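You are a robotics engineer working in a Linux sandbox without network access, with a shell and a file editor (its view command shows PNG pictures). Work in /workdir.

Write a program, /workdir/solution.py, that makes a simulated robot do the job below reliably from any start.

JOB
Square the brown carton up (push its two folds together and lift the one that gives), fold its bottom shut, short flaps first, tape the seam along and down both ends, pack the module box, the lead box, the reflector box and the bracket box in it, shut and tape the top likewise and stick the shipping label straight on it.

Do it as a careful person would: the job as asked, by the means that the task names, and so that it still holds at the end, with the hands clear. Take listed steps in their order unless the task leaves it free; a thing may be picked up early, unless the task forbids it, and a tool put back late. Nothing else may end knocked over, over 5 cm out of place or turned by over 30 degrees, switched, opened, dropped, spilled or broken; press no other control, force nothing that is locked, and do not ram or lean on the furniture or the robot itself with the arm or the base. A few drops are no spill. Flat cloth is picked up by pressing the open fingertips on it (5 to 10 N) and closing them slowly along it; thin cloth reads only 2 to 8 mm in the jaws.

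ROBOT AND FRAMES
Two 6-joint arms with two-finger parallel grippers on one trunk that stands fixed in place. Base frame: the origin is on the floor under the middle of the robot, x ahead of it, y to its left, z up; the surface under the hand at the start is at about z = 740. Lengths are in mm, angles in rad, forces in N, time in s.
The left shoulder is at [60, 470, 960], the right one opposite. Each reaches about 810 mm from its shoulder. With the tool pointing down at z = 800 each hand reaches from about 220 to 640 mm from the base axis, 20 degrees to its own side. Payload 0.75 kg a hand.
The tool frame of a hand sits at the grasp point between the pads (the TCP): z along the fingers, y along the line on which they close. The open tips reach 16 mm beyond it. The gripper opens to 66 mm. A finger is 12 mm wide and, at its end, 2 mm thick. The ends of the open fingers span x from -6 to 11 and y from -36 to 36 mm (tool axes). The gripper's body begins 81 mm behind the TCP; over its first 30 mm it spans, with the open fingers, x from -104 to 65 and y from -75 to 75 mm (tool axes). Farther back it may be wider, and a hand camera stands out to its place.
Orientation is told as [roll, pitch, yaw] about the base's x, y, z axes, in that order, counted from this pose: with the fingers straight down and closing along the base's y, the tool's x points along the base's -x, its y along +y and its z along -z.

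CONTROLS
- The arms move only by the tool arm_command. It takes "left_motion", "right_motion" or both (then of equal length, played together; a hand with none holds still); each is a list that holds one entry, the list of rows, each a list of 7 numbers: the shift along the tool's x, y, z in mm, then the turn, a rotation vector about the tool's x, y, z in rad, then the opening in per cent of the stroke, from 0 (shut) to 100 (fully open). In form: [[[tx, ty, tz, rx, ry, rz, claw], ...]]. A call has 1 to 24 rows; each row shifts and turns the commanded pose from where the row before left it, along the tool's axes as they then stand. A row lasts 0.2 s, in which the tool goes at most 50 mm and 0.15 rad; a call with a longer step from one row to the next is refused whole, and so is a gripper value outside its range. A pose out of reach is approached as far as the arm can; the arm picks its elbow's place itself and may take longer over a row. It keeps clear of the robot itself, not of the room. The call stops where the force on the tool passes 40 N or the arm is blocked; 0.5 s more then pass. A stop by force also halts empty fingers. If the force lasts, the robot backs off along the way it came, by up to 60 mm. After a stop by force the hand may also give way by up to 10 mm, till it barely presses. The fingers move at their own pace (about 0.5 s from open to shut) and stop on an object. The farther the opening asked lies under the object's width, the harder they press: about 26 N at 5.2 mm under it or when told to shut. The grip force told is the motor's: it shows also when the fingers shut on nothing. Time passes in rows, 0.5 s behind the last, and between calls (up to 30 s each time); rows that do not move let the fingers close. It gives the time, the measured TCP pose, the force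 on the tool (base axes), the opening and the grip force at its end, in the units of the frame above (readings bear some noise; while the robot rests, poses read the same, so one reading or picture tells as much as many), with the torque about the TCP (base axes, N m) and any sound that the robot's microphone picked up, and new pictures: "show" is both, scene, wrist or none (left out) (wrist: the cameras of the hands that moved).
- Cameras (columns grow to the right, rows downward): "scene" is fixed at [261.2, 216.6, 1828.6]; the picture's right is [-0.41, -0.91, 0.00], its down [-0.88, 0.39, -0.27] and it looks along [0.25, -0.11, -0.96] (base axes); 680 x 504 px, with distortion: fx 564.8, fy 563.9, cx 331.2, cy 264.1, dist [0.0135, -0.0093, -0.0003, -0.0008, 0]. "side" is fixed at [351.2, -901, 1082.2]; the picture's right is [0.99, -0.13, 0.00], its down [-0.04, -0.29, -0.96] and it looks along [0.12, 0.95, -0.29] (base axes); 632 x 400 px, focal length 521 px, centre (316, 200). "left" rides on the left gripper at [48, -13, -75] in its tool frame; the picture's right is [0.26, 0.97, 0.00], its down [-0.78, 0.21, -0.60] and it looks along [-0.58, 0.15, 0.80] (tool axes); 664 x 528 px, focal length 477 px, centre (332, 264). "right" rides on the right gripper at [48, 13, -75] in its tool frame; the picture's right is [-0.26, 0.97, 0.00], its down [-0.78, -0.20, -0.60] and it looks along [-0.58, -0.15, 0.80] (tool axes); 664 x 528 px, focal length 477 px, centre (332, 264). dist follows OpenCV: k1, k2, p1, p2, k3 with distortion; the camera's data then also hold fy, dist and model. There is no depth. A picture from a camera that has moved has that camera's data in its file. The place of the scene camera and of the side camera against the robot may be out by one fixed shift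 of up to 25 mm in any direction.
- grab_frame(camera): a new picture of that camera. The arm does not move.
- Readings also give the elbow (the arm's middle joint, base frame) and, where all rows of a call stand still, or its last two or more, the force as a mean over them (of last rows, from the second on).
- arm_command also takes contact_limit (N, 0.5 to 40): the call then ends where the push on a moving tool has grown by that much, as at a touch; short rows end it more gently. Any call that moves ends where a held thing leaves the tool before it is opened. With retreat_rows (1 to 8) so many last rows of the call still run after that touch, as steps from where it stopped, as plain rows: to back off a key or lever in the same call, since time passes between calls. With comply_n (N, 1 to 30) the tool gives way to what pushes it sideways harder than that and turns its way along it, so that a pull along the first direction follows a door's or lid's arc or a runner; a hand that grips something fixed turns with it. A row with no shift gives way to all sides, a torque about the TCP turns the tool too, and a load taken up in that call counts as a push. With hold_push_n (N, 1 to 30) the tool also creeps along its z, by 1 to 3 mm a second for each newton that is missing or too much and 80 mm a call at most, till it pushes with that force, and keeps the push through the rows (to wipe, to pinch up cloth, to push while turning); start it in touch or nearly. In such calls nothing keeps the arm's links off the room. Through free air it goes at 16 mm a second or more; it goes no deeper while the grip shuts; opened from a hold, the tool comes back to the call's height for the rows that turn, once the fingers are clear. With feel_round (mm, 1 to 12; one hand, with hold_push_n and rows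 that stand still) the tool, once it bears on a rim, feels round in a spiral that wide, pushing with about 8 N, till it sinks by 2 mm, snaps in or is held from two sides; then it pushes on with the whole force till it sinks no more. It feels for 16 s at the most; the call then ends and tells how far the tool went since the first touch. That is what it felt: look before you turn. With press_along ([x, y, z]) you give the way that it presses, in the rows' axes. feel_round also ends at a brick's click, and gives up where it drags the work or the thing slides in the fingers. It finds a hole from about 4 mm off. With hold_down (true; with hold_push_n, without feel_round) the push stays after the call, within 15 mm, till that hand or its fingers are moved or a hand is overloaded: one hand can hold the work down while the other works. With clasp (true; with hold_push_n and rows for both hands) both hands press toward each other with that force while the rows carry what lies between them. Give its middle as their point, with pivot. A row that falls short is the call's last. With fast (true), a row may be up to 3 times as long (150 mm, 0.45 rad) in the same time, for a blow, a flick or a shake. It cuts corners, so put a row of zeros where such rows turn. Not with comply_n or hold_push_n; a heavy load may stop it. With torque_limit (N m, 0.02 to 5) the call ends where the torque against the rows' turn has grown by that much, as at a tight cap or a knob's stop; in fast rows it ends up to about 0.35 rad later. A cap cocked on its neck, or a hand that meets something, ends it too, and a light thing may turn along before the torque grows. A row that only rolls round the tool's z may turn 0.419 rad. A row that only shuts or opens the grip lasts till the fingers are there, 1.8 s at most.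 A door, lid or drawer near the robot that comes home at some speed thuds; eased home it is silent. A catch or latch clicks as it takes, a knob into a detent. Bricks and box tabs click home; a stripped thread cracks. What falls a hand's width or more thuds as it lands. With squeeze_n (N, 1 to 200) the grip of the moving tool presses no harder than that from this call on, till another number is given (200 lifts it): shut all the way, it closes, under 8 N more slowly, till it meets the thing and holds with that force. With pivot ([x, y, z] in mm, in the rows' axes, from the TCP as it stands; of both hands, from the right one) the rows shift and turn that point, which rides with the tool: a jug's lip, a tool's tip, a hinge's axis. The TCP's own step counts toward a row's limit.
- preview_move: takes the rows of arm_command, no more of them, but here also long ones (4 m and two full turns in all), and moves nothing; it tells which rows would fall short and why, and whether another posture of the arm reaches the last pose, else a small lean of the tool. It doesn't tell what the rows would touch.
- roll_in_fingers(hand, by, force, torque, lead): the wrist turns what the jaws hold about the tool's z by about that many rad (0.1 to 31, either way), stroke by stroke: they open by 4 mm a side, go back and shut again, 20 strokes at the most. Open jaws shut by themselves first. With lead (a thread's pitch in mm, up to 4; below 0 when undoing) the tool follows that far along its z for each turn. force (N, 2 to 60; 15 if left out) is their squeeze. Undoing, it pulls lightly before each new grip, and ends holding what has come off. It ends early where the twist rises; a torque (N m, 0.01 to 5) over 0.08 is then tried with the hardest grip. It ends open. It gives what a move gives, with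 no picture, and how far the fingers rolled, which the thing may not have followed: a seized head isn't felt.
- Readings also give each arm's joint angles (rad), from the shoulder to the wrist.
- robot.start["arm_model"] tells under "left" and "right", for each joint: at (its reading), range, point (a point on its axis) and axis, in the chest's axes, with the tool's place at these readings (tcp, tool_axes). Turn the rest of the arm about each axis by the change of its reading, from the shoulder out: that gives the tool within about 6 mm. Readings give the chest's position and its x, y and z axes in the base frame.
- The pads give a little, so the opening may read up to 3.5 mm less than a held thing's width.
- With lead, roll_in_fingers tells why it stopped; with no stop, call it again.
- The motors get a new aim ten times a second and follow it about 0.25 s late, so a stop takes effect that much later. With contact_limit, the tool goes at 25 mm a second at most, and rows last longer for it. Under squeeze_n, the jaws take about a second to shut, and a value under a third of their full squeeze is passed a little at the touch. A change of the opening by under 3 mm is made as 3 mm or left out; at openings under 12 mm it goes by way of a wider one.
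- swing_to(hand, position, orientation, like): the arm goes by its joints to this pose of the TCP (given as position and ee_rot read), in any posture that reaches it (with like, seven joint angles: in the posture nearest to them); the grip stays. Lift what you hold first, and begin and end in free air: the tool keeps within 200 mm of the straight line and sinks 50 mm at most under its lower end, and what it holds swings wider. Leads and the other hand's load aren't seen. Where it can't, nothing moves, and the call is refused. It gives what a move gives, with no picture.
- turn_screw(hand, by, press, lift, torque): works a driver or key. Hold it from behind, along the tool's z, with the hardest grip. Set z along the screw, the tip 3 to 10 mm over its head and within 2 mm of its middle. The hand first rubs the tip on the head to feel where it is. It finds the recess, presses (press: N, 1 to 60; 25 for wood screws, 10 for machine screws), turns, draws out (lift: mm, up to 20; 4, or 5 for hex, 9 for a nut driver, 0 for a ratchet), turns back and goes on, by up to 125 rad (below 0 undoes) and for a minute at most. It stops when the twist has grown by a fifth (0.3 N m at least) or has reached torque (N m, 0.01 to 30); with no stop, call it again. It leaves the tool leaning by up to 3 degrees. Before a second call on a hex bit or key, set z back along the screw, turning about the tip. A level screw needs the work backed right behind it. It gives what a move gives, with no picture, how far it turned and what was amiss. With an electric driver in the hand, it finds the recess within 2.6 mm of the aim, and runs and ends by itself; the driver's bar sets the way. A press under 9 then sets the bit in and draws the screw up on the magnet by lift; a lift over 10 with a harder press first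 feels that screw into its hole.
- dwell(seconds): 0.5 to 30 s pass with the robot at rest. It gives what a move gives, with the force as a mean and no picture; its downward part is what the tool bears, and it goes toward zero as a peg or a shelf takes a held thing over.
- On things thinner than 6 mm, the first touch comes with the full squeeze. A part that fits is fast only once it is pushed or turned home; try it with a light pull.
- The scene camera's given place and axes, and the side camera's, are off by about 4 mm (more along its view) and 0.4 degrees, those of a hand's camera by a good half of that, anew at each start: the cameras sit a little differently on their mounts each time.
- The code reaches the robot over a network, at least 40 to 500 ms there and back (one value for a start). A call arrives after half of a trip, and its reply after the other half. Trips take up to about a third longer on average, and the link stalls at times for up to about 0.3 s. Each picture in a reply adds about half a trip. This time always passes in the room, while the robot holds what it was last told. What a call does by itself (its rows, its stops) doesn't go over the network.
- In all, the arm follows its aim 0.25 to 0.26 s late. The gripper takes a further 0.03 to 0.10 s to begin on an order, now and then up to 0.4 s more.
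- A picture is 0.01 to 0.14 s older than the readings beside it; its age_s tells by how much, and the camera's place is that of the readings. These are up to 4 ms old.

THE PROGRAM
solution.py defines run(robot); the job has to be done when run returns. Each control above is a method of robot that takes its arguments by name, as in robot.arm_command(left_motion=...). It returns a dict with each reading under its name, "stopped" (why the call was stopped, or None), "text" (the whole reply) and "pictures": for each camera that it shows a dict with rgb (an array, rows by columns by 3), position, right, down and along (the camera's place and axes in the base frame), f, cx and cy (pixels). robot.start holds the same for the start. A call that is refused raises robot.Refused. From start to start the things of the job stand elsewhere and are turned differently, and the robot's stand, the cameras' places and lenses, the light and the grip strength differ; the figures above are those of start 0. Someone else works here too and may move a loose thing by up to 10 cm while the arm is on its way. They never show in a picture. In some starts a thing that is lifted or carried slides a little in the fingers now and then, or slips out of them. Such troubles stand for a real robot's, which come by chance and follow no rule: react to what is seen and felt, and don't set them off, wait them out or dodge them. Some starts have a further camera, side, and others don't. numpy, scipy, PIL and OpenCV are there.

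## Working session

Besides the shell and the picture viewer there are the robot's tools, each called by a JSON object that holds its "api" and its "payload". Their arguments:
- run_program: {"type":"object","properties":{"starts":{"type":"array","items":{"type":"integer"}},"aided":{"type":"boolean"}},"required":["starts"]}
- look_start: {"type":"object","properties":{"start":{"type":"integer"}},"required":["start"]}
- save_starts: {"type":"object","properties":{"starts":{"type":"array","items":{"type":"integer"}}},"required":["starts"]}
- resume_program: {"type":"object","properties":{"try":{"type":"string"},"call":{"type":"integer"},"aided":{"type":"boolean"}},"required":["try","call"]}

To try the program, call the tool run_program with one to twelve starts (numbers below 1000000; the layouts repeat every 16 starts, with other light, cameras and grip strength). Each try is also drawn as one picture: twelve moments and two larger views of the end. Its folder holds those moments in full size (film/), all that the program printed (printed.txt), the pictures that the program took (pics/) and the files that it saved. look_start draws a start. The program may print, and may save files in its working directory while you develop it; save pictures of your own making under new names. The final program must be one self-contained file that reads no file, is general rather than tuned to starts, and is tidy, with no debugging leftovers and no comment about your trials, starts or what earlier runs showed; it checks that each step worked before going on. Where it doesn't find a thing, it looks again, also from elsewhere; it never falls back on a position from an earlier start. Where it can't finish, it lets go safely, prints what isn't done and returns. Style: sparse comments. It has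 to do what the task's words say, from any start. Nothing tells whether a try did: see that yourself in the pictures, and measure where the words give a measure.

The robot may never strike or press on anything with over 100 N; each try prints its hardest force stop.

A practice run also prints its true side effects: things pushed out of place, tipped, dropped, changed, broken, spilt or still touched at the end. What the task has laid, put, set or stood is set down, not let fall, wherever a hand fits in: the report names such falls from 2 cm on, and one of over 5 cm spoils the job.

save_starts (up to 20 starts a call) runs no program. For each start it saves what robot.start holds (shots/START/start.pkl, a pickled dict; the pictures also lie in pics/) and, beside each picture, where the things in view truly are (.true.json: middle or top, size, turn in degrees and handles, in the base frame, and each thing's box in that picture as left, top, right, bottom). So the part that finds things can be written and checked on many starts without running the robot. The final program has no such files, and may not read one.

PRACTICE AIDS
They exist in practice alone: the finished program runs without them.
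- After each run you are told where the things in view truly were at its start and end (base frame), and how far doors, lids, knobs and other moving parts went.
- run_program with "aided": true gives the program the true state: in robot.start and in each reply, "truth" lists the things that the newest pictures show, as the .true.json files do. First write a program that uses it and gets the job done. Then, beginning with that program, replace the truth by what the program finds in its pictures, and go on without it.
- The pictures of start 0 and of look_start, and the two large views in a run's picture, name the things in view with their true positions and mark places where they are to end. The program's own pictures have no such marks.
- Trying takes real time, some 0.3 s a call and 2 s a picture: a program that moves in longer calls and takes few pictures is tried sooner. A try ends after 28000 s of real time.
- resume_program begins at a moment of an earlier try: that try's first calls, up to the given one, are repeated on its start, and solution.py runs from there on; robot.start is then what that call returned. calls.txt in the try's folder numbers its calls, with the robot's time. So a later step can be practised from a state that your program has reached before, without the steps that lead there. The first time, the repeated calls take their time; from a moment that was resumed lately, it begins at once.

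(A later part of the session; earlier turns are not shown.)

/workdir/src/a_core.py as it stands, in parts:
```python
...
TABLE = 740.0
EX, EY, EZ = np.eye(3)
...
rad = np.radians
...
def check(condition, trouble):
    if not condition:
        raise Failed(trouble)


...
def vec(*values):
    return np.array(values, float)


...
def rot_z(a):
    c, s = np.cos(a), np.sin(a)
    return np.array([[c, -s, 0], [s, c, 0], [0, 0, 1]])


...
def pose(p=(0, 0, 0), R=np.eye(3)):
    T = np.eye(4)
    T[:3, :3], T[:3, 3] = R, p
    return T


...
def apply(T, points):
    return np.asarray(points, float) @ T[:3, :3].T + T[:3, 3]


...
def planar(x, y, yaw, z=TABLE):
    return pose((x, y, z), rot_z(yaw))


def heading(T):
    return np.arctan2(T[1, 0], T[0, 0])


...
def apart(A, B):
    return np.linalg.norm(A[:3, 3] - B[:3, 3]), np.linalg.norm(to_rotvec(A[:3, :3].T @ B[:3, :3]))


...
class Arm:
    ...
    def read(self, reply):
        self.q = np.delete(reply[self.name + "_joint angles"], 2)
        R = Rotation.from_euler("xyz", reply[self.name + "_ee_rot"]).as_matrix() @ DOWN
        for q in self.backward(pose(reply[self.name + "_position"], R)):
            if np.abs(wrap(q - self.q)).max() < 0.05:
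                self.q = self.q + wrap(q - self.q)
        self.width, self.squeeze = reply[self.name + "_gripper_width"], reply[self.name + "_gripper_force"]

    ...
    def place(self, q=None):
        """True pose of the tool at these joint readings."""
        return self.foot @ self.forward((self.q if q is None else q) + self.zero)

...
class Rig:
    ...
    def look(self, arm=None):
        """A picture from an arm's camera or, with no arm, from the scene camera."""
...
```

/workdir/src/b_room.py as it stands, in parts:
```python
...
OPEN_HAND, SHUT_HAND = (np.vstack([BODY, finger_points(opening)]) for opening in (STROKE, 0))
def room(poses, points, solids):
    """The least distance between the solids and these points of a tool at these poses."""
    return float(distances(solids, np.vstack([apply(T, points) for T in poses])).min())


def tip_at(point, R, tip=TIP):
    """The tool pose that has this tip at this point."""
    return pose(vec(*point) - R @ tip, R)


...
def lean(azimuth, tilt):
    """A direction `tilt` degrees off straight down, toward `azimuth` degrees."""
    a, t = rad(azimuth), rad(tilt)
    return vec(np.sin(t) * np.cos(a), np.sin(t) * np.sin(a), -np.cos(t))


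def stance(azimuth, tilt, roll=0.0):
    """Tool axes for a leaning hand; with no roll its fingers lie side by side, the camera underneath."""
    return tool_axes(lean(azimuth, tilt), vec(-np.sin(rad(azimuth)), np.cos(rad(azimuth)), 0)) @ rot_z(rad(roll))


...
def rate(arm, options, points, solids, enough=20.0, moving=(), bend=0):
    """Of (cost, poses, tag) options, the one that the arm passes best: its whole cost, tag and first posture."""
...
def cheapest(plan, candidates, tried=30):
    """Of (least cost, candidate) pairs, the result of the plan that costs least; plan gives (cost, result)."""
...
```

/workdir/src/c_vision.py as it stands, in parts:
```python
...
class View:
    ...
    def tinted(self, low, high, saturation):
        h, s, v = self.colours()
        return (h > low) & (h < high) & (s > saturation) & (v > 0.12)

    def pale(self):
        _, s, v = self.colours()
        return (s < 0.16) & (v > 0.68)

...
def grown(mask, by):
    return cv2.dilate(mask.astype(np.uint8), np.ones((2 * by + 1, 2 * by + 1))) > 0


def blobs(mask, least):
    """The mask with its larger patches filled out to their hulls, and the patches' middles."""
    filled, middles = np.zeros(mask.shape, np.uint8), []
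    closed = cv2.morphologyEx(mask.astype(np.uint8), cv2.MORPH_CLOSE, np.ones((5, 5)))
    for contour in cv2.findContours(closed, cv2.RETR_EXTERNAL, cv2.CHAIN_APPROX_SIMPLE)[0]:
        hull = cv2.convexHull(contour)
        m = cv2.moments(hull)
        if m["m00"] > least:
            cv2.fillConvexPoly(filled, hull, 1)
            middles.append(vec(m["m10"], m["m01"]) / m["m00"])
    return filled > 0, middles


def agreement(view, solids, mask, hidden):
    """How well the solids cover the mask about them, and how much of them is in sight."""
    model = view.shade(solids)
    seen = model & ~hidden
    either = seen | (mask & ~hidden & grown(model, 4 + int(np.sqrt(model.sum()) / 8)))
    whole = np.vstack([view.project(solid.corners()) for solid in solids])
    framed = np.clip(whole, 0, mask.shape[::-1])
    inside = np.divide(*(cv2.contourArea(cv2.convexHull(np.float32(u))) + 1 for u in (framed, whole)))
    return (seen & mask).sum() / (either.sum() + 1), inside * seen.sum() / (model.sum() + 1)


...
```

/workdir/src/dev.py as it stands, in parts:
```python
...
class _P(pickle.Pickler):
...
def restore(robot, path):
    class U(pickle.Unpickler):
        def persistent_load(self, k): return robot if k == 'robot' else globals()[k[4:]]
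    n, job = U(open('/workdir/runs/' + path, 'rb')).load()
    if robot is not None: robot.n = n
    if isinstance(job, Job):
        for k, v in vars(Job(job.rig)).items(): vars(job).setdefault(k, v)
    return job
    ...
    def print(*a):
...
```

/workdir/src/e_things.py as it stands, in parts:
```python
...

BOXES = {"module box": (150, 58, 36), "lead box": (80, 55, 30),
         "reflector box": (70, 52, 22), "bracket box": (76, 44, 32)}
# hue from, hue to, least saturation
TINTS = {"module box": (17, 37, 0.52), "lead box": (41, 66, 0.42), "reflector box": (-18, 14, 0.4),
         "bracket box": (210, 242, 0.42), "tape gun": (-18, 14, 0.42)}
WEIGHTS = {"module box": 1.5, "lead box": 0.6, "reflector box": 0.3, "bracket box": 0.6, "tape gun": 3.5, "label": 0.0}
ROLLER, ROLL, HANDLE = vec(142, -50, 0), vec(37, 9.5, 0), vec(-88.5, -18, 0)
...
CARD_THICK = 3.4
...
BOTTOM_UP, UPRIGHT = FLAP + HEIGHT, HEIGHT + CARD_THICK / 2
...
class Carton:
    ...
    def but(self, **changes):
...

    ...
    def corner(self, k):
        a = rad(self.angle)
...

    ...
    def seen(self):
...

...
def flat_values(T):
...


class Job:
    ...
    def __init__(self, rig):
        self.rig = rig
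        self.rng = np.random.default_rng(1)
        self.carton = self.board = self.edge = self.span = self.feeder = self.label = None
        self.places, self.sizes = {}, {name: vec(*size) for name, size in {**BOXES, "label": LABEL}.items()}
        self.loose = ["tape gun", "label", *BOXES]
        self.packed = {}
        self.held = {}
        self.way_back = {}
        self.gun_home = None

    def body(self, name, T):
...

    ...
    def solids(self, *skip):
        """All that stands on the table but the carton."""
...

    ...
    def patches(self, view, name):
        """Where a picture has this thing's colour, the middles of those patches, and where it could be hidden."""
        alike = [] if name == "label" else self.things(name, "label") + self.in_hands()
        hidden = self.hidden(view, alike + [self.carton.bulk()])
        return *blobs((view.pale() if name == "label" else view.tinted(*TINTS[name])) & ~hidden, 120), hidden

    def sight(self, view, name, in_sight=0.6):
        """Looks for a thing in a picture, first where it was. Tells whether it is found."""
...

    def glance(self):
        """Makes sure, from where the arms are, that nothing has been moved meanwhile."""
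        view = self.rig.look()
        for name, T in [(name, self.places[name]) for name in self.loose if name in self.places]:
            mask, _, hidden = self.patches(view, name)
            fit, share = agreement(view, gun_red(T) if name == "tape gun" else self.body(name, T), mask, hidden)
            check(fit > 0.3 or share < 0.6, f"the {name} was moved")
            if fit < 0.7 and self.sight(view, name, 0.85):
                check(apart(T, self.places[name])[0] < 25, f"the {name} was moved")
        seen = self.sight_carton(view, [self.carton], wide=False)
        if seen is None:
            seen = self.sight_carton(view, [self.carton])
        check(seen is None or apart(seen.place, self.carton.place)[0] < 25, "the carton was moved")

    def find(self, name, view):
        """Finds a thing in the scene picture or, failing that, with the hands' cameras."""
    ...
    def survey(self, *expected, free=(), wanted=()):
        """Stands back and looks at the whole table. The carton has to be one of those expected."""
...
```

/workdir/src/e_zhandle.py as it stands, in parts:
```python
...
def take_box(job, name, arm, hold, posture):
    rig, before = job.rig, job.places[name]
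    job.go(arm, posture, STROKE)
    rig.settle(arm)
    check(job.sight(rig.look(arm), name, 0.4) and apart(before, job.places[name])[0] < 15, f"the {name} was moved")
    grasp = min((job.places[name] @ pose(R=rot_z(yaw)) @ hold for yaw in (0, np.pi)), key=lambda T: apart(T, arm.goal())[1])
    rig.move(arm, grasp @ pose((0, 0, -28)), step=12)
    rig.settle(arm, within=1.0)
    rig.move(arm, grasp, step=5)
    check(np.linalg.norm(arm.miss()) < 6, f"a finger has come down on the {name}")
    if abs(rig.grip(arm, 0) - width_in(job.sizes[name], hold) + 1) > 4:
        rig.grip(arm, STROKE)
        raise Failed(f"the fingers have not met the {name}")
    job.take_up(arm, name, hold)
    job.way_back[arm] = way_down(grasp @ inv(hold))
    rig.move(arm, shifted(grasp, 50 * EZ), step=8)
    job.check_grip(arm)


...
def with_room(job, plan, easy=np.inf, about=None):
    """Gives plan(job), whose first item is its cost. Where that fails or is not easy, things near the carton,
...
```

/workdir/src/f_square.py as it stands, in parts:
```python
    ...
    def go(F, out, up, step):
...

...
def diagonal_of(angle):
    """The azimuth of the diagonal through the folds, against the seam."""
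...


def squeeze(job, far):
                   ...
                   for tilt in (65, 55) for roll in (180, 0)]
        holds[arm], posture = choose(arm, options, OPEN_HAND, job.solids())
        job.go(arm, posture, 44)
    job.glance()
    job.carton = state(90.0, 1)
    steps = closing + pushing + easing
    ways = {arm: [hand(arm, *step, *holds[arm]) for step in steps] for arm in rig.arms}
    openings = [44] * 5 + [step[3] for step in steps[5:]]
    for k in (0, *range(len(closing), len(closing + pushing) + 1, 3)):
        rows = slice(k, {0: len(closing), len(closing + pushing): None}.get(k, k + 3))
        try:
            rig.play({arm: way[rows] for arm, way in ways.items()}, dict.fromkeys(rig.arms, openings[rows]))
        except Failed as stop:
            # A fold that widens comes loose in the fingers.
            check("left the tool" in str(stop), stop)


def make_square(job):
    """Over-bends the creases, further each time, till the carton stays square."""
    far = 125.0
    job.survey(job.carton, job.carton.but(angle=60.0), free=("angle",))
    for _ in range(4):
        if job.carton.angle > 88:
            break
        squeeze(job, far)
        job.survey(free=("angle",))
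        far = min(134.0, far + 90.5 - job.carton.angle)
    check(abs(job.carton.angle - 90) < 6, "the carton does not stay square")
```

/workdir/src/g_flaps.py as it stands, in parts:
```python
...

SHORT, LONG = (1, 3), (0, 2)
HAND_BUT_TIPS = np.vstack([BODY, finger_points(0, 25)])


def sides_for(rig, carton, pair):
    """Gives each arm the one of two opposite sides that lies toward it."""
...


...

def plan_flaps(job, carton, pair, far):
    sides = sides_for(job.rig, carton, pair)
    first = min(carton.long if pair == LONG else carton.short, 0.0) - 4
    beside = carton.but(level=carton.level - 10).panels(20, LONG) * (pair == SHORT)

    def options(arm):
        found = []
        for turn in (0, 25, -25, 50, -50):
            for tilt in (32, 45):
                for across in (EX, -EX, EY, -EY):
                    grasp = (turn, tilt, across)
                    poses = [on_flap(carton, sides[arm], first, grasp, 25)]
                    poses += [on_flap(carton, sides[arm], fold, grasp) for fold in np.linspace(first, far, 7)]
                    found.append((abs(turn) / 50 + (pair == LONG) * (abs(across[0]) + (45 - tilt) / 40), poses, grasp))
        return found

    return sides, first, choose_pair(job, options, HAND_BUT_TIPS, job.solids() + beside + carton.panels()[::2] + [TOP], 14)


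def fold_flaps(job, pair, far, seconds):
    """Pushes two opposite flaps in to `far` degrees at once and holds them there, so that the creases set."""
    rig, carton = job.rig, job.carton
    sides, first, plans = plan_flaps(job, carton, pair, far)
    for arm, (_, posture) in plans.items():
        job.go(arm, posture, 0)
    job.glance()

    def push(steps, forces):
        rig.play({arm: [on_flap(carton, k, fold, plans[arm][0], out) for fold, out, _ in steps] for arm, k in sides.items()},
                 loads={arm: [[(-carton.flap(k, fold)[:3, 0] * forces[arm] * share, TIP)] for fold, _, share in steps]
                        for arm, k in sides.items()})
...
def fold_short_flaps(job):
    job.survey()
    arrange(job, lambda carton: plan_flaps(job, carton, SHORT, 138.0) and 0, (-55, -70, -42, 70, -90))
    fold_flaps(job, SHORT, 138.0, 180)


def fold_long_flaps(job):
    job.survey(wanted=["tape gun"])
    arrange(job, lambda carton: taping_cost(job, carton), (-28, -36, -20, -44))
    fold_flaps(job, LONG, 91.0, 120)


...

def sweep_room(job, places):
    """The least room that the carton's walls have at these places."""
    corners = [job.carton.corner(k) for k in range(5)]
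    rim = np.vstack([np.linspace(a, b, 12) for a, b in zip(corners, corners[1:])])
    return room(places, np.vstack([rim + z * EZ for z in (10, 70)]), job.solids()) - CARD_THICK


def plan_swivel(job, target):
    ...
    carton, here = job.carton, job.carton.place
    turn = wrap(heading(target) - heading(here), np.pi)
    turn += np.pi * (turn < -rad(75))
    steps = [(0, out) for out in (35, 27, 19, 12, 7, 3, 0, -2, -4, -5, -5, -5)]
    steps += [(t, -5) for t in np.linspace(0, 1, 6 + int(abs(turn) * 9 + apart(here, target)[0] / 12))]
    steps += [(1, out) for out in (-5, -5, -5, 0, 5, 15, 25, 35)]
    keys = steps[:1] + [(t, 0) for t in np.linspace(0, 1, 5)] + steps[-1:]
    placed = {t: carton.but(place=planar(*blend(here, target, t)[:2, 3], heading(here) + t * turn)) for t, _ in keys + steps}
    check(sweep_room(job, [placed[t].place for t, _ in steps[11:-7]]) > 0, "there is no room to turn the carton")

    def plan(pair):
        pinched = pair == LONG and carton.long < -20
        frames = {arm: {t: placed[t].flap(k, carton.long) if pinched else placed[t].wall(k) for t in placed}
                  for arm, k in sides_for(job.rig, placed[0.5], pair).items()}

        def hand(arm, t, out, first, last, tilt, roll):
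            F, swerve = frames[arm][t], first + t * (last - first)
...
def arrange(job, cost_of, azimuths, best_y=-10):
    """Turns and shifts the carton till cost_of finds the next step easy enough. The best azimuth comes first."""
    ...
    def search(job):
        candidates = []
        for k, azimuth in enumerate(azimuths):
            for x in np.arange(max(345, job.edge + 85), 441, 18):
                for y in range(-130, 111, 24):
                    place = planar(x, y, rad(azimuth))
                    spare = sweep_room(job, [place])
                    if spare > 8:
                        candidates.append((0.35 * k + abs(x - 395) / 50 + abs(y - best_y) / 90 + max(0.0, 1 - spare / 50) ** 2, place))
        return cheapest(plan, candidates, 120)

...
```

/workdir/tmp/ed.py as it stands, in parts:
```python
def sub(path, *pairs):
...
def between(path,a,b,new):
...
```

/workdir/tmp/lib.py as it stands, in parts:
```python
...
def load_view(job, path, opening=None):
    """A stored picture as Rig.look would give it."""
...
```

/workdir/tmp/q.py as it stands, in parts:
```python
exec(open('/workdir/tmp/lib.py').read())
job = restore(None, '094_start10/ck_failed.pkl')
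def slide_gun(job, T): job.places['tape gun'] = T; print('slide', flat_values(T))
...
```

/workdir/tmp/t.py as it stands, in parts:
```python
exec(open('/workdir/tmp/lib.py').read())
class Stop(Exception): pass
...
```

```bash
cd /workdir; sed -n '60,151p' src/e_zhandle.py; sed -n '/^def rate/,/^def glide/p' src/b_room.py; sed -n '/^def plan_stand/,/^def plan_flat_place/p;/^def stand_up/,/^def squeeze/p' src/f_square.py
```

```text
    job.way_back[arm] = way_down(grasp @ inv(hold))
    rig.move(arm, shifted(grasp, 50 * EZ), step=8)
    job.check_grip(arm)


def pinch_gun(job, grasp, posture):
    rig, arm = job.rig, job.rig.right
    job.go(arm, posture, GUN_OPENING)
    job.glance()
    rig.move(arm, grasp @ pose((0, 0, -35)), step=15)
    rig.settle(arm)
    rig.move(arm, grasp, step=7)
    if not 17 < rig.grip(arm, 0) < 28:
        rig.grip(arm, GUN_OPENING)
        rig.move(arm, reaching(grasp)[0])
        raise Failed("the fingers have not met the gun's handle")


def plan_slide(job, carton, target):
    """The right hand's way to slide the gun over the table to this place."""
    here, solids = job.places["tape gun"], job.solids("tape gun") + [carton.bulk()]
    check(room(line(here, target, 15), GUN_POINTS, solids) > min(8.0, room([here], GUN_POINTS, solids) - 2), "the gun's way is barred")
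    ways = [reaching(here @ hold)[:2] + reaching(target @ hold)[1::-1] for hold in (GUN_HOLD, GUN_HOLD @ pose(R=rot_z(np.pi)))]
    return rate(job.rig.right, [(0, way, way) for way in ways], np.vstack([BODY, finger_points(GUN_OPENING)]), solids, 10)


def slide_gun(job, target):
    rig, arm = job.rig, job.rig.right
    _, way, posture = plan_slide(job, job.carton, target)
    pinch_gun(job, way[1], posture)
    job.places["tape gun"] = target
    rig.move(arm, way[2], step=6, turn=0.04)
    rig.grip(arm, GUN_OPENING)
    rig.move(arm, way[3], step=12)


def plan_aside(job, name, focus):
    """A place for a loose thing away from the focus, and the work that takes it there."""
    here, points = job.places[name], surface(job.body(name, pose()))
    solids = job.solids(name) + [job.carton.bulk()]
    if name == "tape gun":
        def plan(T):
            return plan_slide(job, job.carton, T)[0], (T, lambda: slide_gun(job, T))

        places = [job.gun_home] + [planar(x, y, 0, here[2, 3]) for x in (470, 500, 440) for y in range(-270, -481, -30)]
    else:
        arm, hold, posture = cheapest(lambda grasp: (0, grasp), grasps_for(job, name, solids))

        def carry(T):
            take_box(job, name, arm, hold, posture)
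            job.way_back[arm] = way_down(T)
            job.put_back(arm)

        def plan(T):
            return rate(arm, [(0, reaching(T @ hold), None)], OPEN_HAND, solids + [TOP])[0], (T, lambda: carry(T))

        places = [planar(x, arm.side * y, heading(here) + rad(turn), here[2, 3]) for x in np.arange(max(300, job.edge + 40), 540, 30)
                  for y in range(280, 601, 40) for turn in (0, 45, -45, 90)]
    candidates = []
    for T in places:
        x, y, _ = apply(T, points).T
        spare = room([T], points, solids)
        if spare > 20 and x.min() > job.edge - 30 * (name == "tape gun") + 15 and job.span[0] + 20 < y.min() and y.max() < job.span[1] - 20:
            candidates.append((3 * max(0.0, 1 - room([T], points, focus) / 280) + 3 * max(0.0, 1 - spare / 70) ** 2
                               + abs(T[0, 3] - 430) / 250 + apart(here, T)[1] / 4, T))
    return cheapest(plan, candidates)


def with_room(job, plan, easy=np.inf, about=None):
    """Gives plan(job), whose first item is its cost. Where that fails or is not easy, things near the carton,
    or near the thing that it is about, are first put aside."""
    def trial(names):
        places, works = dict(job.places), []
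        try:
            for name in names:
                job.places[name], work = plan_aside(job, name, [middle])
                works.append(work)
            found = plan(job)
            return max(found[0] - easy, 0.0), (found, names, works)
        finally:
            job.places = places

    middle = job.body(about, job.places[about])[0] if about else job.carton.bulk()
    near = sorted((name for name in job.loose if name in job.places and name not in ("label", about)),
                  key=lambda name: distances(job.body(name, job.places[name]), middle.points(40)).min())
    near.sort(key=lambda name: name == "tape gun")
    found, names, works = cheapest(trial, [(0.7 * n, names) for n in range(4) for names in combinations(near, n)])
    for name, work in zip(names, works):
        work()
    if names:
        job.survey(wanted=names)
    return plan(job) if names else found
def rate(arm, options, points, solids, enough=20.0, moving=(), bend=0):
    """Of (cost, poses, tag) options, the one that the arm passes best: its whole cost, tag and first posture."""
    ranked = []
    for cost, poses, tag in options:
        if np.linalg.norm(np.array(poses)[:, :3] @ (0, 0, -HAND, 1) - arm.shoulder, axis=1).max() > UPPER + FORE + 10:
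            continue
        clear = min(room(poses, points, solids), room(poses, OPEN_HAND, [PLATE]),
                    *(room([T], points, there) for T, there in zip(poses, moving)))
        if clear > 4:
            ranked.append((cost + 2 * max(0.0, 1 - clear / enough) ** 2, poses, tag))
    best = None
    for cost, poses, tag in sorted(ranked, key=lambda option: option[0]):
        if best and cost > best[0]:
            break
        spare, q = posture_for(arm, poses[:1] + through(poses, 20, 0.15), arm.aim, bend)
        cost += 3 * max(0.0, 1 - spare / 0.25) ** 2
        if spare > -0.02 and (best is None or cost < best[0]):
            best = (cost, tag, q)
    check(best, f"the {arm.name} hand finds no way to get there")
    return best


def choose(*arguments):
    return rate(*arguments)[1:]


def cheapest(plan, candidates, tried=30):
    """Of (least cost, candidate) pairs, the result of the plan that costs least; plan gives (cost, result)."""
    best, trouble = None, Failed("there is no room")
    for least, candidate in sorted(candidates, key=lambda pair: pair[0])[:tried]:
        if best and least > best[0] - 0.2:
            break
        try:
            cost, result = plan(candidate)
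        except Failed as why:
            trouble = why
            continue
        if best is None or least + cost < best[0]:
            best = (least + cost, result)
    if best is None:
        raise trouble
    return best[1]


def hand_solids(T, opening):
    return [Solid(T @ pose((3, 0, 2)), (26, opening + 20, 28)), Solid(T @ pose((0, 0, -42)), (54, opening + 56, 64)),
            Solid(T @ pose((0, 0, -86)), (44, 154, 26)), Solid(T @ pose((44, 0, -83)), (44, 50, 24)),
            Solid(T @ pose((-50, 0, -117)), (122, 48, 42)), Solid(T @ pose((0, 0, -165)), (70, 70, 110), 20)]


def arm_solids(arm):
    _, elbow, wrist, _ = arm.links(arm.aim)
    fore = pose((elbow + wrist) / 2, tool_axes(wrist - elbow, vec(0.3, 1, 0.1)))
    upper = pose((elbow + arm.shoulder) / 2, tool_axes(elbow - arm.shoulder, vec(0.3, 1, 0.1)))
    return [Solid(fore, (70, 70, FORE + 50), 30), Solid(upper, (80, 80, UPPER + 50), 30),
            *hand_solids(arm.goal(), arm.width)]


def clearance(arm, q, points, solids):
    """The least room that the hand, what it carries and the forearm have in this posture."""
    _, elbow, wrist, R = arm.links(q + arm.zero)
    P = np.vstack([points @ R.T + wrist + HAND * R[:, 2], np.linspace(elbow, wrist, 7)])
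    least = distances(solids, apply(arm.foot, P))
    return min(least[:-7].min(), least[-7:].min() - 38)


def displaced(arm, q, shift, back=0.0):
    found = arm.solve(shifted(arm.place(q) @ pose((0, 0, -back)), shift), q)
    fits = found is not None and margin(found) > 0 and found[2] > min(0.65, q[2] - 0.02) and np.abs(found - q).max() < 1.2
    return found if fits else None


def escape(arm, q, room_at, want):
    """Postures that lead from q out of a tight place by its widest passage."""
    steps = [tuple(d) for d in block((-1, 1), (-1, 1), (0, 1), 1.1)]
    ahead, seen = [(room_at(q), room_at(q), (0, 0, 0), [q])], {(0, 0, 0)}
    while ahead and len(seen) < 900:
        ahead.sort(key=lambda node: node[0] + 0.1 * node[1])
        least, here, cell, way = ahead.pop()
        if here >= want:
            return way
        for near in {tuple(np.add(cell, step)) for step in steps} - seen:
            seen.add(near)
            found = displaced(arm, q, 12 * vec(*near))
            there = 0 if found is None else room_at(found)
            if there > min(6, least - 2) and found is not None:
                ahead.append((min(least, there), there, near, way + [found]))
    return [q]


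def route(arm, start, goal, room_at, want, tries):
    """Postures that lead from start to goal by straight joint moves with room to spare, or None."""
    def tool(q):
        return arm.forward(q)[:3, 3]

    ends = [(tool(q), min(room_at(q), want) - 4) for q in (start, goal)]

    def free(a, b):
        n = 2 + int(np.abs((b - a) * (620, 620, 500, 200, 250, 110)).sum() / 35)
        for t in sorted(np.linspace(0, 1, n), key=lambda t: abs(t - 0.5)):
            q = a + t * (b - a)
            if room_at(q) < min([want] + [least + 0.15 * np.linalg.norm(tool(q) - p) for p, least in ends]):
                return False
        return True

    if free(start, goal):
        return [goal]
    lifts = [(60, 0), (0, 70), (120, 30), (60, 110), (200, 60), (280, 110)]
    outs, ins = ([end] + [q for q in (displaced(arm, end, up * EZ, back) for up, back in lifts) if q is not None and free(end, q)]
                 for end in (start, goal))
    pairs = sorted(((i, j) for i in range(len(outs)) for j in range(len(ins))), key=sum)
    for i, j in pairs[1:]:
        if free(outs[i], ins[j]):
            return [outs[i]] * (i > 0) + [ins[j]] * (j > 0) + [goal]
    rng = np.random.default_rng(0)
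    for _ in range(tries):
        a, b = outs[rng.integers(len(outs))], ins[rng.integers(len(ins))]
        via = a + rng.uniform(0.2, 0.8, 6) * (b - a) + rng.normal(0, 0.3, 6) - vec(0, 0.3, 0, 0, 0, 0)
        if margin(via) > 0.05 and via[2] > 0.65 and free(a, via) and free(via, b):
            return [a, via, b, goal]
    return None


def glide(rig, arm, goal):
def plan_stand(job, lying):
    """A hand's way from the pinch on the upper flap till the carton stands on its top flaps."""
    F = lying.place
    standing = lying.but(place=planar(max(420, job.edge + 110), F[1, 3] - 40, rad(-91)), lying=False)
    first, last = (carton.frame() @ pose((0, 0, RIM_X + z)) for carton, z in ((lying, 0), (standing, 2)))
    way = [shifted(blend(first, last, t), (20 * np.sin(np.pi * t) ** 0.5 + 45 * np.sin(np.pi * t)) * EZ)
           for t in np.linspace(0, 1, 13)[2:-1]] + [last]
    rim = apply(lying.flap(0, 0), (0, 0, FLAP - 20))
    check(room([pose()], standing.bulk().points(), job.solids()) > 5, "there is no room to stand the carton up")

    def plan(arm):
        options = []
        for azimuth in (30, 20, 40, 10, 0):
            for shift in (20, 50, -10):
                for up in (1, -1):
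                    pinch = pose(rim + arm.side * shift * F[:3, 1], F[:3, :3] @ tool_axes(lean(-arm.side * azimuth, 90), up * EZ))
                    pitched = nudged(pinch, np.r_[0, 0, 0, F[:3, 1] * rad(12)])
                    poses = [pitched @ pose((0, 0, -50)), pitched] + [T @ inv(first) @ pinch for T in way]
                    poses.append(poses[-1] @ pose((0, 0, -50)))
                    options.append((abs(azimuth - 30) / 40 + abs(shift - 20) / 60, poses, poses))
        cost, poses, posture = rate(arm, options, OPEN_HAND, job.solids() + [TOP])
        return cost, (cost, arm, standing, poses, posture)

    return cheapest(plan, [(0, job.rig.left), (0.3, job.rig.right)])


def plan_flat_place(job):
def stand_up(job):
    """Pinches the upper flap and stands the carton on its top flaps."""
    rig = job.rig
    if job.carton.lying:
        _, arm, standing, poses, posture = with_room(job, lambda job: plan_stand(job, job.carton))
        expected = [standing.but(angle=57.0), job.carton]
        job.go(arm, posture, STROKE)
        job.glance()
        rig.move(arm, poses[1], step=15)
        try:
            check(rig.grip(arm, 0) < 12, "the fingers have not met the flap")
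            rig.move(arm, *poses[2:-1], step=15, turn=0.08)
            job.carton = expected[0]
        finally:
            rig.grip(arm, 50)
            rig.move(arm, arm.goal() @ pose((0, 0, -50)))
            job.survey(*expected, free=("angle",))
    check(not job.carton.lying, "the carton does not stand")


def diagonal_of(angle):
    """The azimuth of the diagonal through the folds, against the seam."""
    return azimuth_of(Carton(None, angle=angle).corner(0))


def squeeze(job, far):
```

```bash
cd /workdir; cat tmp/ed.py; grep -n "sweep_room" src/*.py; cat > tmp/p.py <<'E'
exec(open('/workdir/tmp/ed.py').read())
between('src/f_square.py', 'def squeeze(job, far):', '    for k in (0, *range(len(closing)', '''def squeezed(carton, goal, angle, t):
    """The carton at this angle and a share t of its way to the goal, led by its two folds."""
    middle = carton.place[:2, 3]
    diagonal = (np.degrees(heading(carton.place)) + diagonal_of(carton.angle)) % 180
    yaw = diagonal + t * (103 - diagonal) - diagonal_of(angle)
    return carton.but(place=planar(*(middle + t * (goal - middle)), rad(yaw)), angle=angle)


def round_fold(arm, carton, out, opening, tilt, roll):
    """Open fingers astride the fold on this arm's side."""
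    half, inward = rad(carton.angle / 2), 180 + carton.angle / 2
    depth = opening / 2 / np.tan(half) - CARD_THICK / np.sin(half) - 2.5 - out
    point = carton.corner(0) + depth * lean(inward, 90) + 160 * EZ
    return carton.place @ pose(R=rot_z(np.pi * (arm.side < 0))) @ tip_at(point, stance(inward, tilt, roll))


def snug(angle):
    """Fingers set wide would wedge a sharp fold shut."""
    return np.clip(4 * round(6 * np.tan(rad(angle / 2))), 16, 40)


def plan_squeeze(job, far):
    """The open tube is too limp to be turned by its walls, so the squeeze also takes it to where its flaps are folded."""
    carton = job.carton

    def plan(goal):
        way = [squeezed(carton, goal, angle, t) for t, angle in [*np.linspace((0, carton.angle), (1, far), 6), (1, 90.0)]]
        check(sweep_room(job, way[1:]) > min(5.0, sweep_room(job, way[:1]) - 2), "there is no room to square the carton")
        plan_flaps(job, way[-1], SHORT)
        keys = list(zip(way, [36, 0, 0, 0, 0, 0, 45]))
        rated = {arm: rate(arm, [(abs(tilt - 65) / 20 + (roll == 0) / 4,
                                  [round_fold(arm, now, out, snug(now.angle), tilt, roll) for now, out in keys], (tilt, roll))
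                                 for tilt in (65, 55) for roll in (180, 0)], OPEN_HAND, job.solids()) for arm in job.rig.arms}
        cost = sum(cost for cost, _, _ in rated.values()) / 4
        return cost, (cost, goal, rated)

    return cheapest(plan, [(abs(y - carton.place[1, 3]) / 150 + max(0, abs(y - 40) - 50) / 50 + abs(dx) / 50, vec(max(400, job.edge + 100) + dx, y))
                           for y in range(-60, 121, 15) for dx in (0, -20, 20)])


def squeeze(job, far):
    """Takes the standing carton's two folds between open fingers and pushes them together to this angle."""
    _, goal, plans = with_room(job, lambda job: plan_squeeze(job, far))
    rig, carton, first = job.rig, job.carton, job.carton.angle
    closing = [(first, 0, out, snug(first)) for out in (28, 21, 14, 8, 4, 4, 4, 4, 0)]
    pushing = [(angle, t, 0, snug(angle)) for t, angle in np.linspace((0, first), (1, far), 22)[1:]]
    easing = [(angle, 1, 0, 40) for angle in (far, *np.arange(far, 80, -4))] + [(82, 1, 20, 40), (82, 1, 45, 40)]
    for arm, (_, _, posture) in plans.items():
        job.go(arm, posture, 44)
    job.glance()
    job.carton = squeezed(carton, goal, 90.0, 1)
    steps = closing + pushing + easing
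    ways = {arm: [round_fold(arm, squeezed(carton, goal, angle, t), out, opening, *hold) for angle, t, out, opening in steps]
            for arm, (_, hold, _) in plans.items()}
    openings = [44] * 5 + [step[3] for step in steps[5:]]
''')
s=open('src/f_square.py').read()
i=s.index('def make_square(job):')
s=s[:i]+'''def ready_to_fold(job):
    try:
        return 87.5 < job.carton.angle < 96 and plan_flaps(job, job.carton, SHORT)
    except Failed:
        return False


def make_square(job):
    """Over-bends the creases, further each time, till the carton stays square."""
    far = 126.5
    job.survey(job.carton, job.carton.but(angle=60.0), free=("angle",))
    for _ in range(4):
        if ready_to_fold(job):
            return
        squeeze(job, far if job.carton.angle < 87.5 else 110.0)
        job.survey(free=("angle",))
        far = min(134.0, far + 0.6 * (90 - job.carton.angle))
    check(abs(job.carton.angle - 90) < 8, "the carton does not stay square")
'''
open('src/f_square.py','w').write(s)
sub('src/g_flaps.py',
'''def sweep_room(job, places):
    """The least room that the carton's walls have at these places."""
    corners = [job.carton.corner(k) for k in range(5)]
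    rim = np.vstack([np.linspace(a, b, 12) for a, b in zip(corners, corners[1:])])
    return room(places, np.vstack([rim + z * EZ for z in (10, 70)]), job.solids()) - CARD_THICK
''','''def sweep_room(job, cartons):
    """The least room that the walls of these cartons have."""
    rims = [apply(carton.place, np.linspace(carton.corner(k), carton.corner(k + 1), 12) + z * EZ)
            for carton in cartons for k in range(4) for z in (10, 70)]
    return room([pose()], np.vstack(rims), job.solids()) - CARD_THICK
''',
'sweep_room(job, [placed[t].place for t, _ in steps[11:-7]])','sweep_room(job, [placed[t] for t, _ in steps[11:-7]])',
'sweep_room(job, [place])','sweep_room(job, [job.carton.but(place=place)])',
'SHORT, LONG = (1, 3), (0, 2)\n','SHORT, LONG = (1, 3), (0, 2)\nOVERBENT = {SHORT: 138.0, LONG: 91.0}\n',
'def plan_flaps(job, carton, pair, far):\n    sides = sides_for(job.rig, carton, pair)\n','def plan_flaps(job, carton, pair):\n    sides, far = sides_for(job.rig, carton, pair), OVERBENT[pair]\n',
'''def fold_flaps(job, pair, far, seconds):
    """Pushes two opposite flaps in to `far` degrees at once and holds them there, so that the creases set."""
    rig, carton = job.rig, job.carton
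    sides, first, plans = plan_flaps(job, carton, pair, far)''','''def fold_flaps(job, pair, seconds):
    """Pushes two opposite flaps in at once and holds them there, so that the creases set."""
    rig, carton, far = job.rig, job.carton, OVERBENT[pair]
    sides, first, plans = plan_flaps(job, carton, pair)''',
'''    job.survey()
    arrange(job, lambda carton: plan_flaps(job, carton, SHORT, 138.0) and 0, (-55, -70, -42, 70, -90))
    fold_flaps(job, SHORT, 138.0, 180)''','''    if job.carton.level == BOTTOM_UP:
        make_square(job)
    else:
        job.survey()
        arrange(job, lambda carton: plan_flaps(job, carton, SHORT) and 0, (-55, -70, -42, 70, -90))
    fold_flaps(job, SHORT, 180)''',
'fold_flaps(job, LONG, 91.0, 120)','fold_flaps(job, LONG, 120)')
between('src/c_vision.py','def blobs(mask, least):','def agreement(','''def blobs(mask, least, gap=0):
    """The mask with its larger patches filled out to their hulls, and the patches' middles.
    Parts that lie within the gap of each other make one patch."""
    filled, middles = np.zeros(mask.shape, np.uint8), []
    closed = cv2.morphologyEx(mask.astype(np.uint8), cv2.MORPH_CLOSE, np.ones((5, 5)))
    parts = [part for part in cv2.findContours(closed, cv2.RETR_EXTERNAL, cv2.CHAIN_APPROX_SIMPLE)[0]
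             if cv2.contourArea(cv2.convexHull(part)) > least / 4]
    groups = cv2.connectedComponents(np.uint8(grown(cv2.drawContours(filled.copy(), parts, -1, 1, -1), int(gap / 2))))[1]
    labels = [groups[part[0, 0, 1], part[0, 0, 0]] for part in parts]
    for label in set(labels):
        hull = cv2.convexHull(np.vstack([part for part, its in zip(parts, labels) if its == label]))
        m = cv2.moments(hull)
        if m["m00"] > least:
            cv2.fillConvexPoly(filled, hull, 1)
            middles.append(vec(m["m10"], m["m01"]) / m["m00"])
    return filled > 0, middles


''')
sub('src/e_things.py',
'''        return *blobs((view.pale() if name == "label" else view.tinted(*TINTS[name])) & ~hidden, 120), hidden
''','''        gap = PRINT_WIDTH * view.focal[0] / (view.T[2, 3] - TABLE - 30) * (name in BOXES)
        return *blobs((view.pale() if name == "label" else view.tinted(*TINTS[name])) & ~hidden, 120, gap), hidden
''',
'WEIGHTS = {','# the white panel that parts a box\'s colour\nPRINT_WIDTH = 30\nWEIGHTS = {',
'''    def glance(self):''','''    def doubt(self, name, place):
        """Calls for another look at a thing, unless that has found it at this very place before."""
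        before, self.doubted[name] = self.doubted.get(name), place
        check(before is not None and apart(before, place)[0] < 8, f"the {name} was moved")

    def glance(self):''',
'''            check(fit > 0.3 or share < 0.6, f"the {name} was moved")
            if fit < 0.7 and self.sight(view, name, 0.85):
                check(apart(T, self.places[name])[0] < 25, f"the {name} was moved")
''','''            if fit < 0.7 and self.sight(view, name, 0.85):
                check(apart(T, self.places[name])[0] < 25, f"the {name} was moved")
            elif fit < 0.3 and share > 0.6:
                self.doubt(name, T)
''',
'''        check(seen is None or apart(seen.place, self.carton.place)[0] < 25, "the carton was moved")

    def find''','''        if seen is not None and apart(seen.place, self.carton.place)[0] > 25:
            self.doubt("carton", self.carton.place)

    def find''',
'        self.way_back = {}\n','        self.way_back = {}\n        self.doubted = {}\n')
sub('src/e_zhandle.py','''    check(job.sight(rig.look(arm), name, 0.4) and apart(before, job.places[name])[0] < 15, f"the {name} was moved")
''','''    if not job.sight(rig.look(arm), name, 0.35):
        job.doubt(name, before)
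    check(apart(before, job.places[name])[0] < 15, f"the {name} was moved")
''')
E
python3 tmp/p.py; grep -n "plan_flaps(" src/*.py; ./build.sh; python3 - <<'E'
exec(open('/workdir/tmp/lib.py').read())
for run,pic,name in (('106_start23','468_left','module box'),('106_start25','472_left','module box'),('106_start27','525_scene','bracket box')):
    job=restore(None,run+'/ck_failed.pkl')
    v=load_view(job,f'{run}/pics/{pic}.png',66)
    T=job.places[name]
    mask,_,hidden=job.patches(v,name)
    print(run, flat_values(T)*(1,1,57.3), job.sizes[name], agreement(v,job.body(name,T),mask,hidden))
    print(job.sight(v,name,0.4), flat_values(job.places[name])*(1,1,57.3), job.sizes[name])
E
```

```text
def sub(path, *pairs):
    path='/workdir/'+path; s=open(path).read()
    for a,b in zip(pairs[::2],pairs[1::2]):
        assert s.count(a)==1,(path,s.count(a),a)
        s=s.replace(a,b)
    open(path,'w').write(s)
def between(path,a,b,new):
    path='/workdir/'+path; s=open(path).read(); i=s.index(a); j=s.index(b,i) if b else len(s)
    open(path,'w').write(s[:i]+new+s[j:])
src/g_flaps.py:133:def sweep_room(job, places):
src/g_flaps.py:151:    check(sweep_room(job, [placed[t].place for t, _ in steps[11:-7]]) > 0, "there is no room to turn the carton")
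src/g_flaps.py:197:                    spare = sweep_room(job, [place])
src/f_square.py:285:        plan_flaps(job, way[-1], SHORT)
src/f_square.py:323:        return 87.5 < job.carton.angle < 96 and plan_flaps(job, job.carton, SHORT)
src/g_flaps.py:42:def plan_flaps(job, carton, pair):
src/g_flaps.py:64:    sides, first, plans = plan_flaps(job, carton, pair)
src/g_flaps.py:98:        arrange(job, lambda carton: plan_flaps(job, carton, SHORT) and 0, (-55, -70, -42, 70, -90))
src/h_tape.py:116:    plan_flaps(job, carton, LONG, 91.0)
106_start23 [347.6 301.4 -90.4] [150.  58.  36.] (np.float64(0.966901394159547), np.float64(0.48485916083417924))
True [348.6 301.4 -90.3] [150.  58.  36.]
106_start25 [306.7 283.8 -69. ] [150.  58.  36.] (np.float64(0.978082668348155), np.float64(0.45921744554596544))
True [305.8 284.4 -69. ] [150.  58.  36.]
106_start27 [ 386.2 -494.   -17.9] [76 32 44] (np.float64(0.7357440890125174), np.float64(0.7922222222222223))
False [ 386.2 -494.   -17.9] [76 32 44]
```

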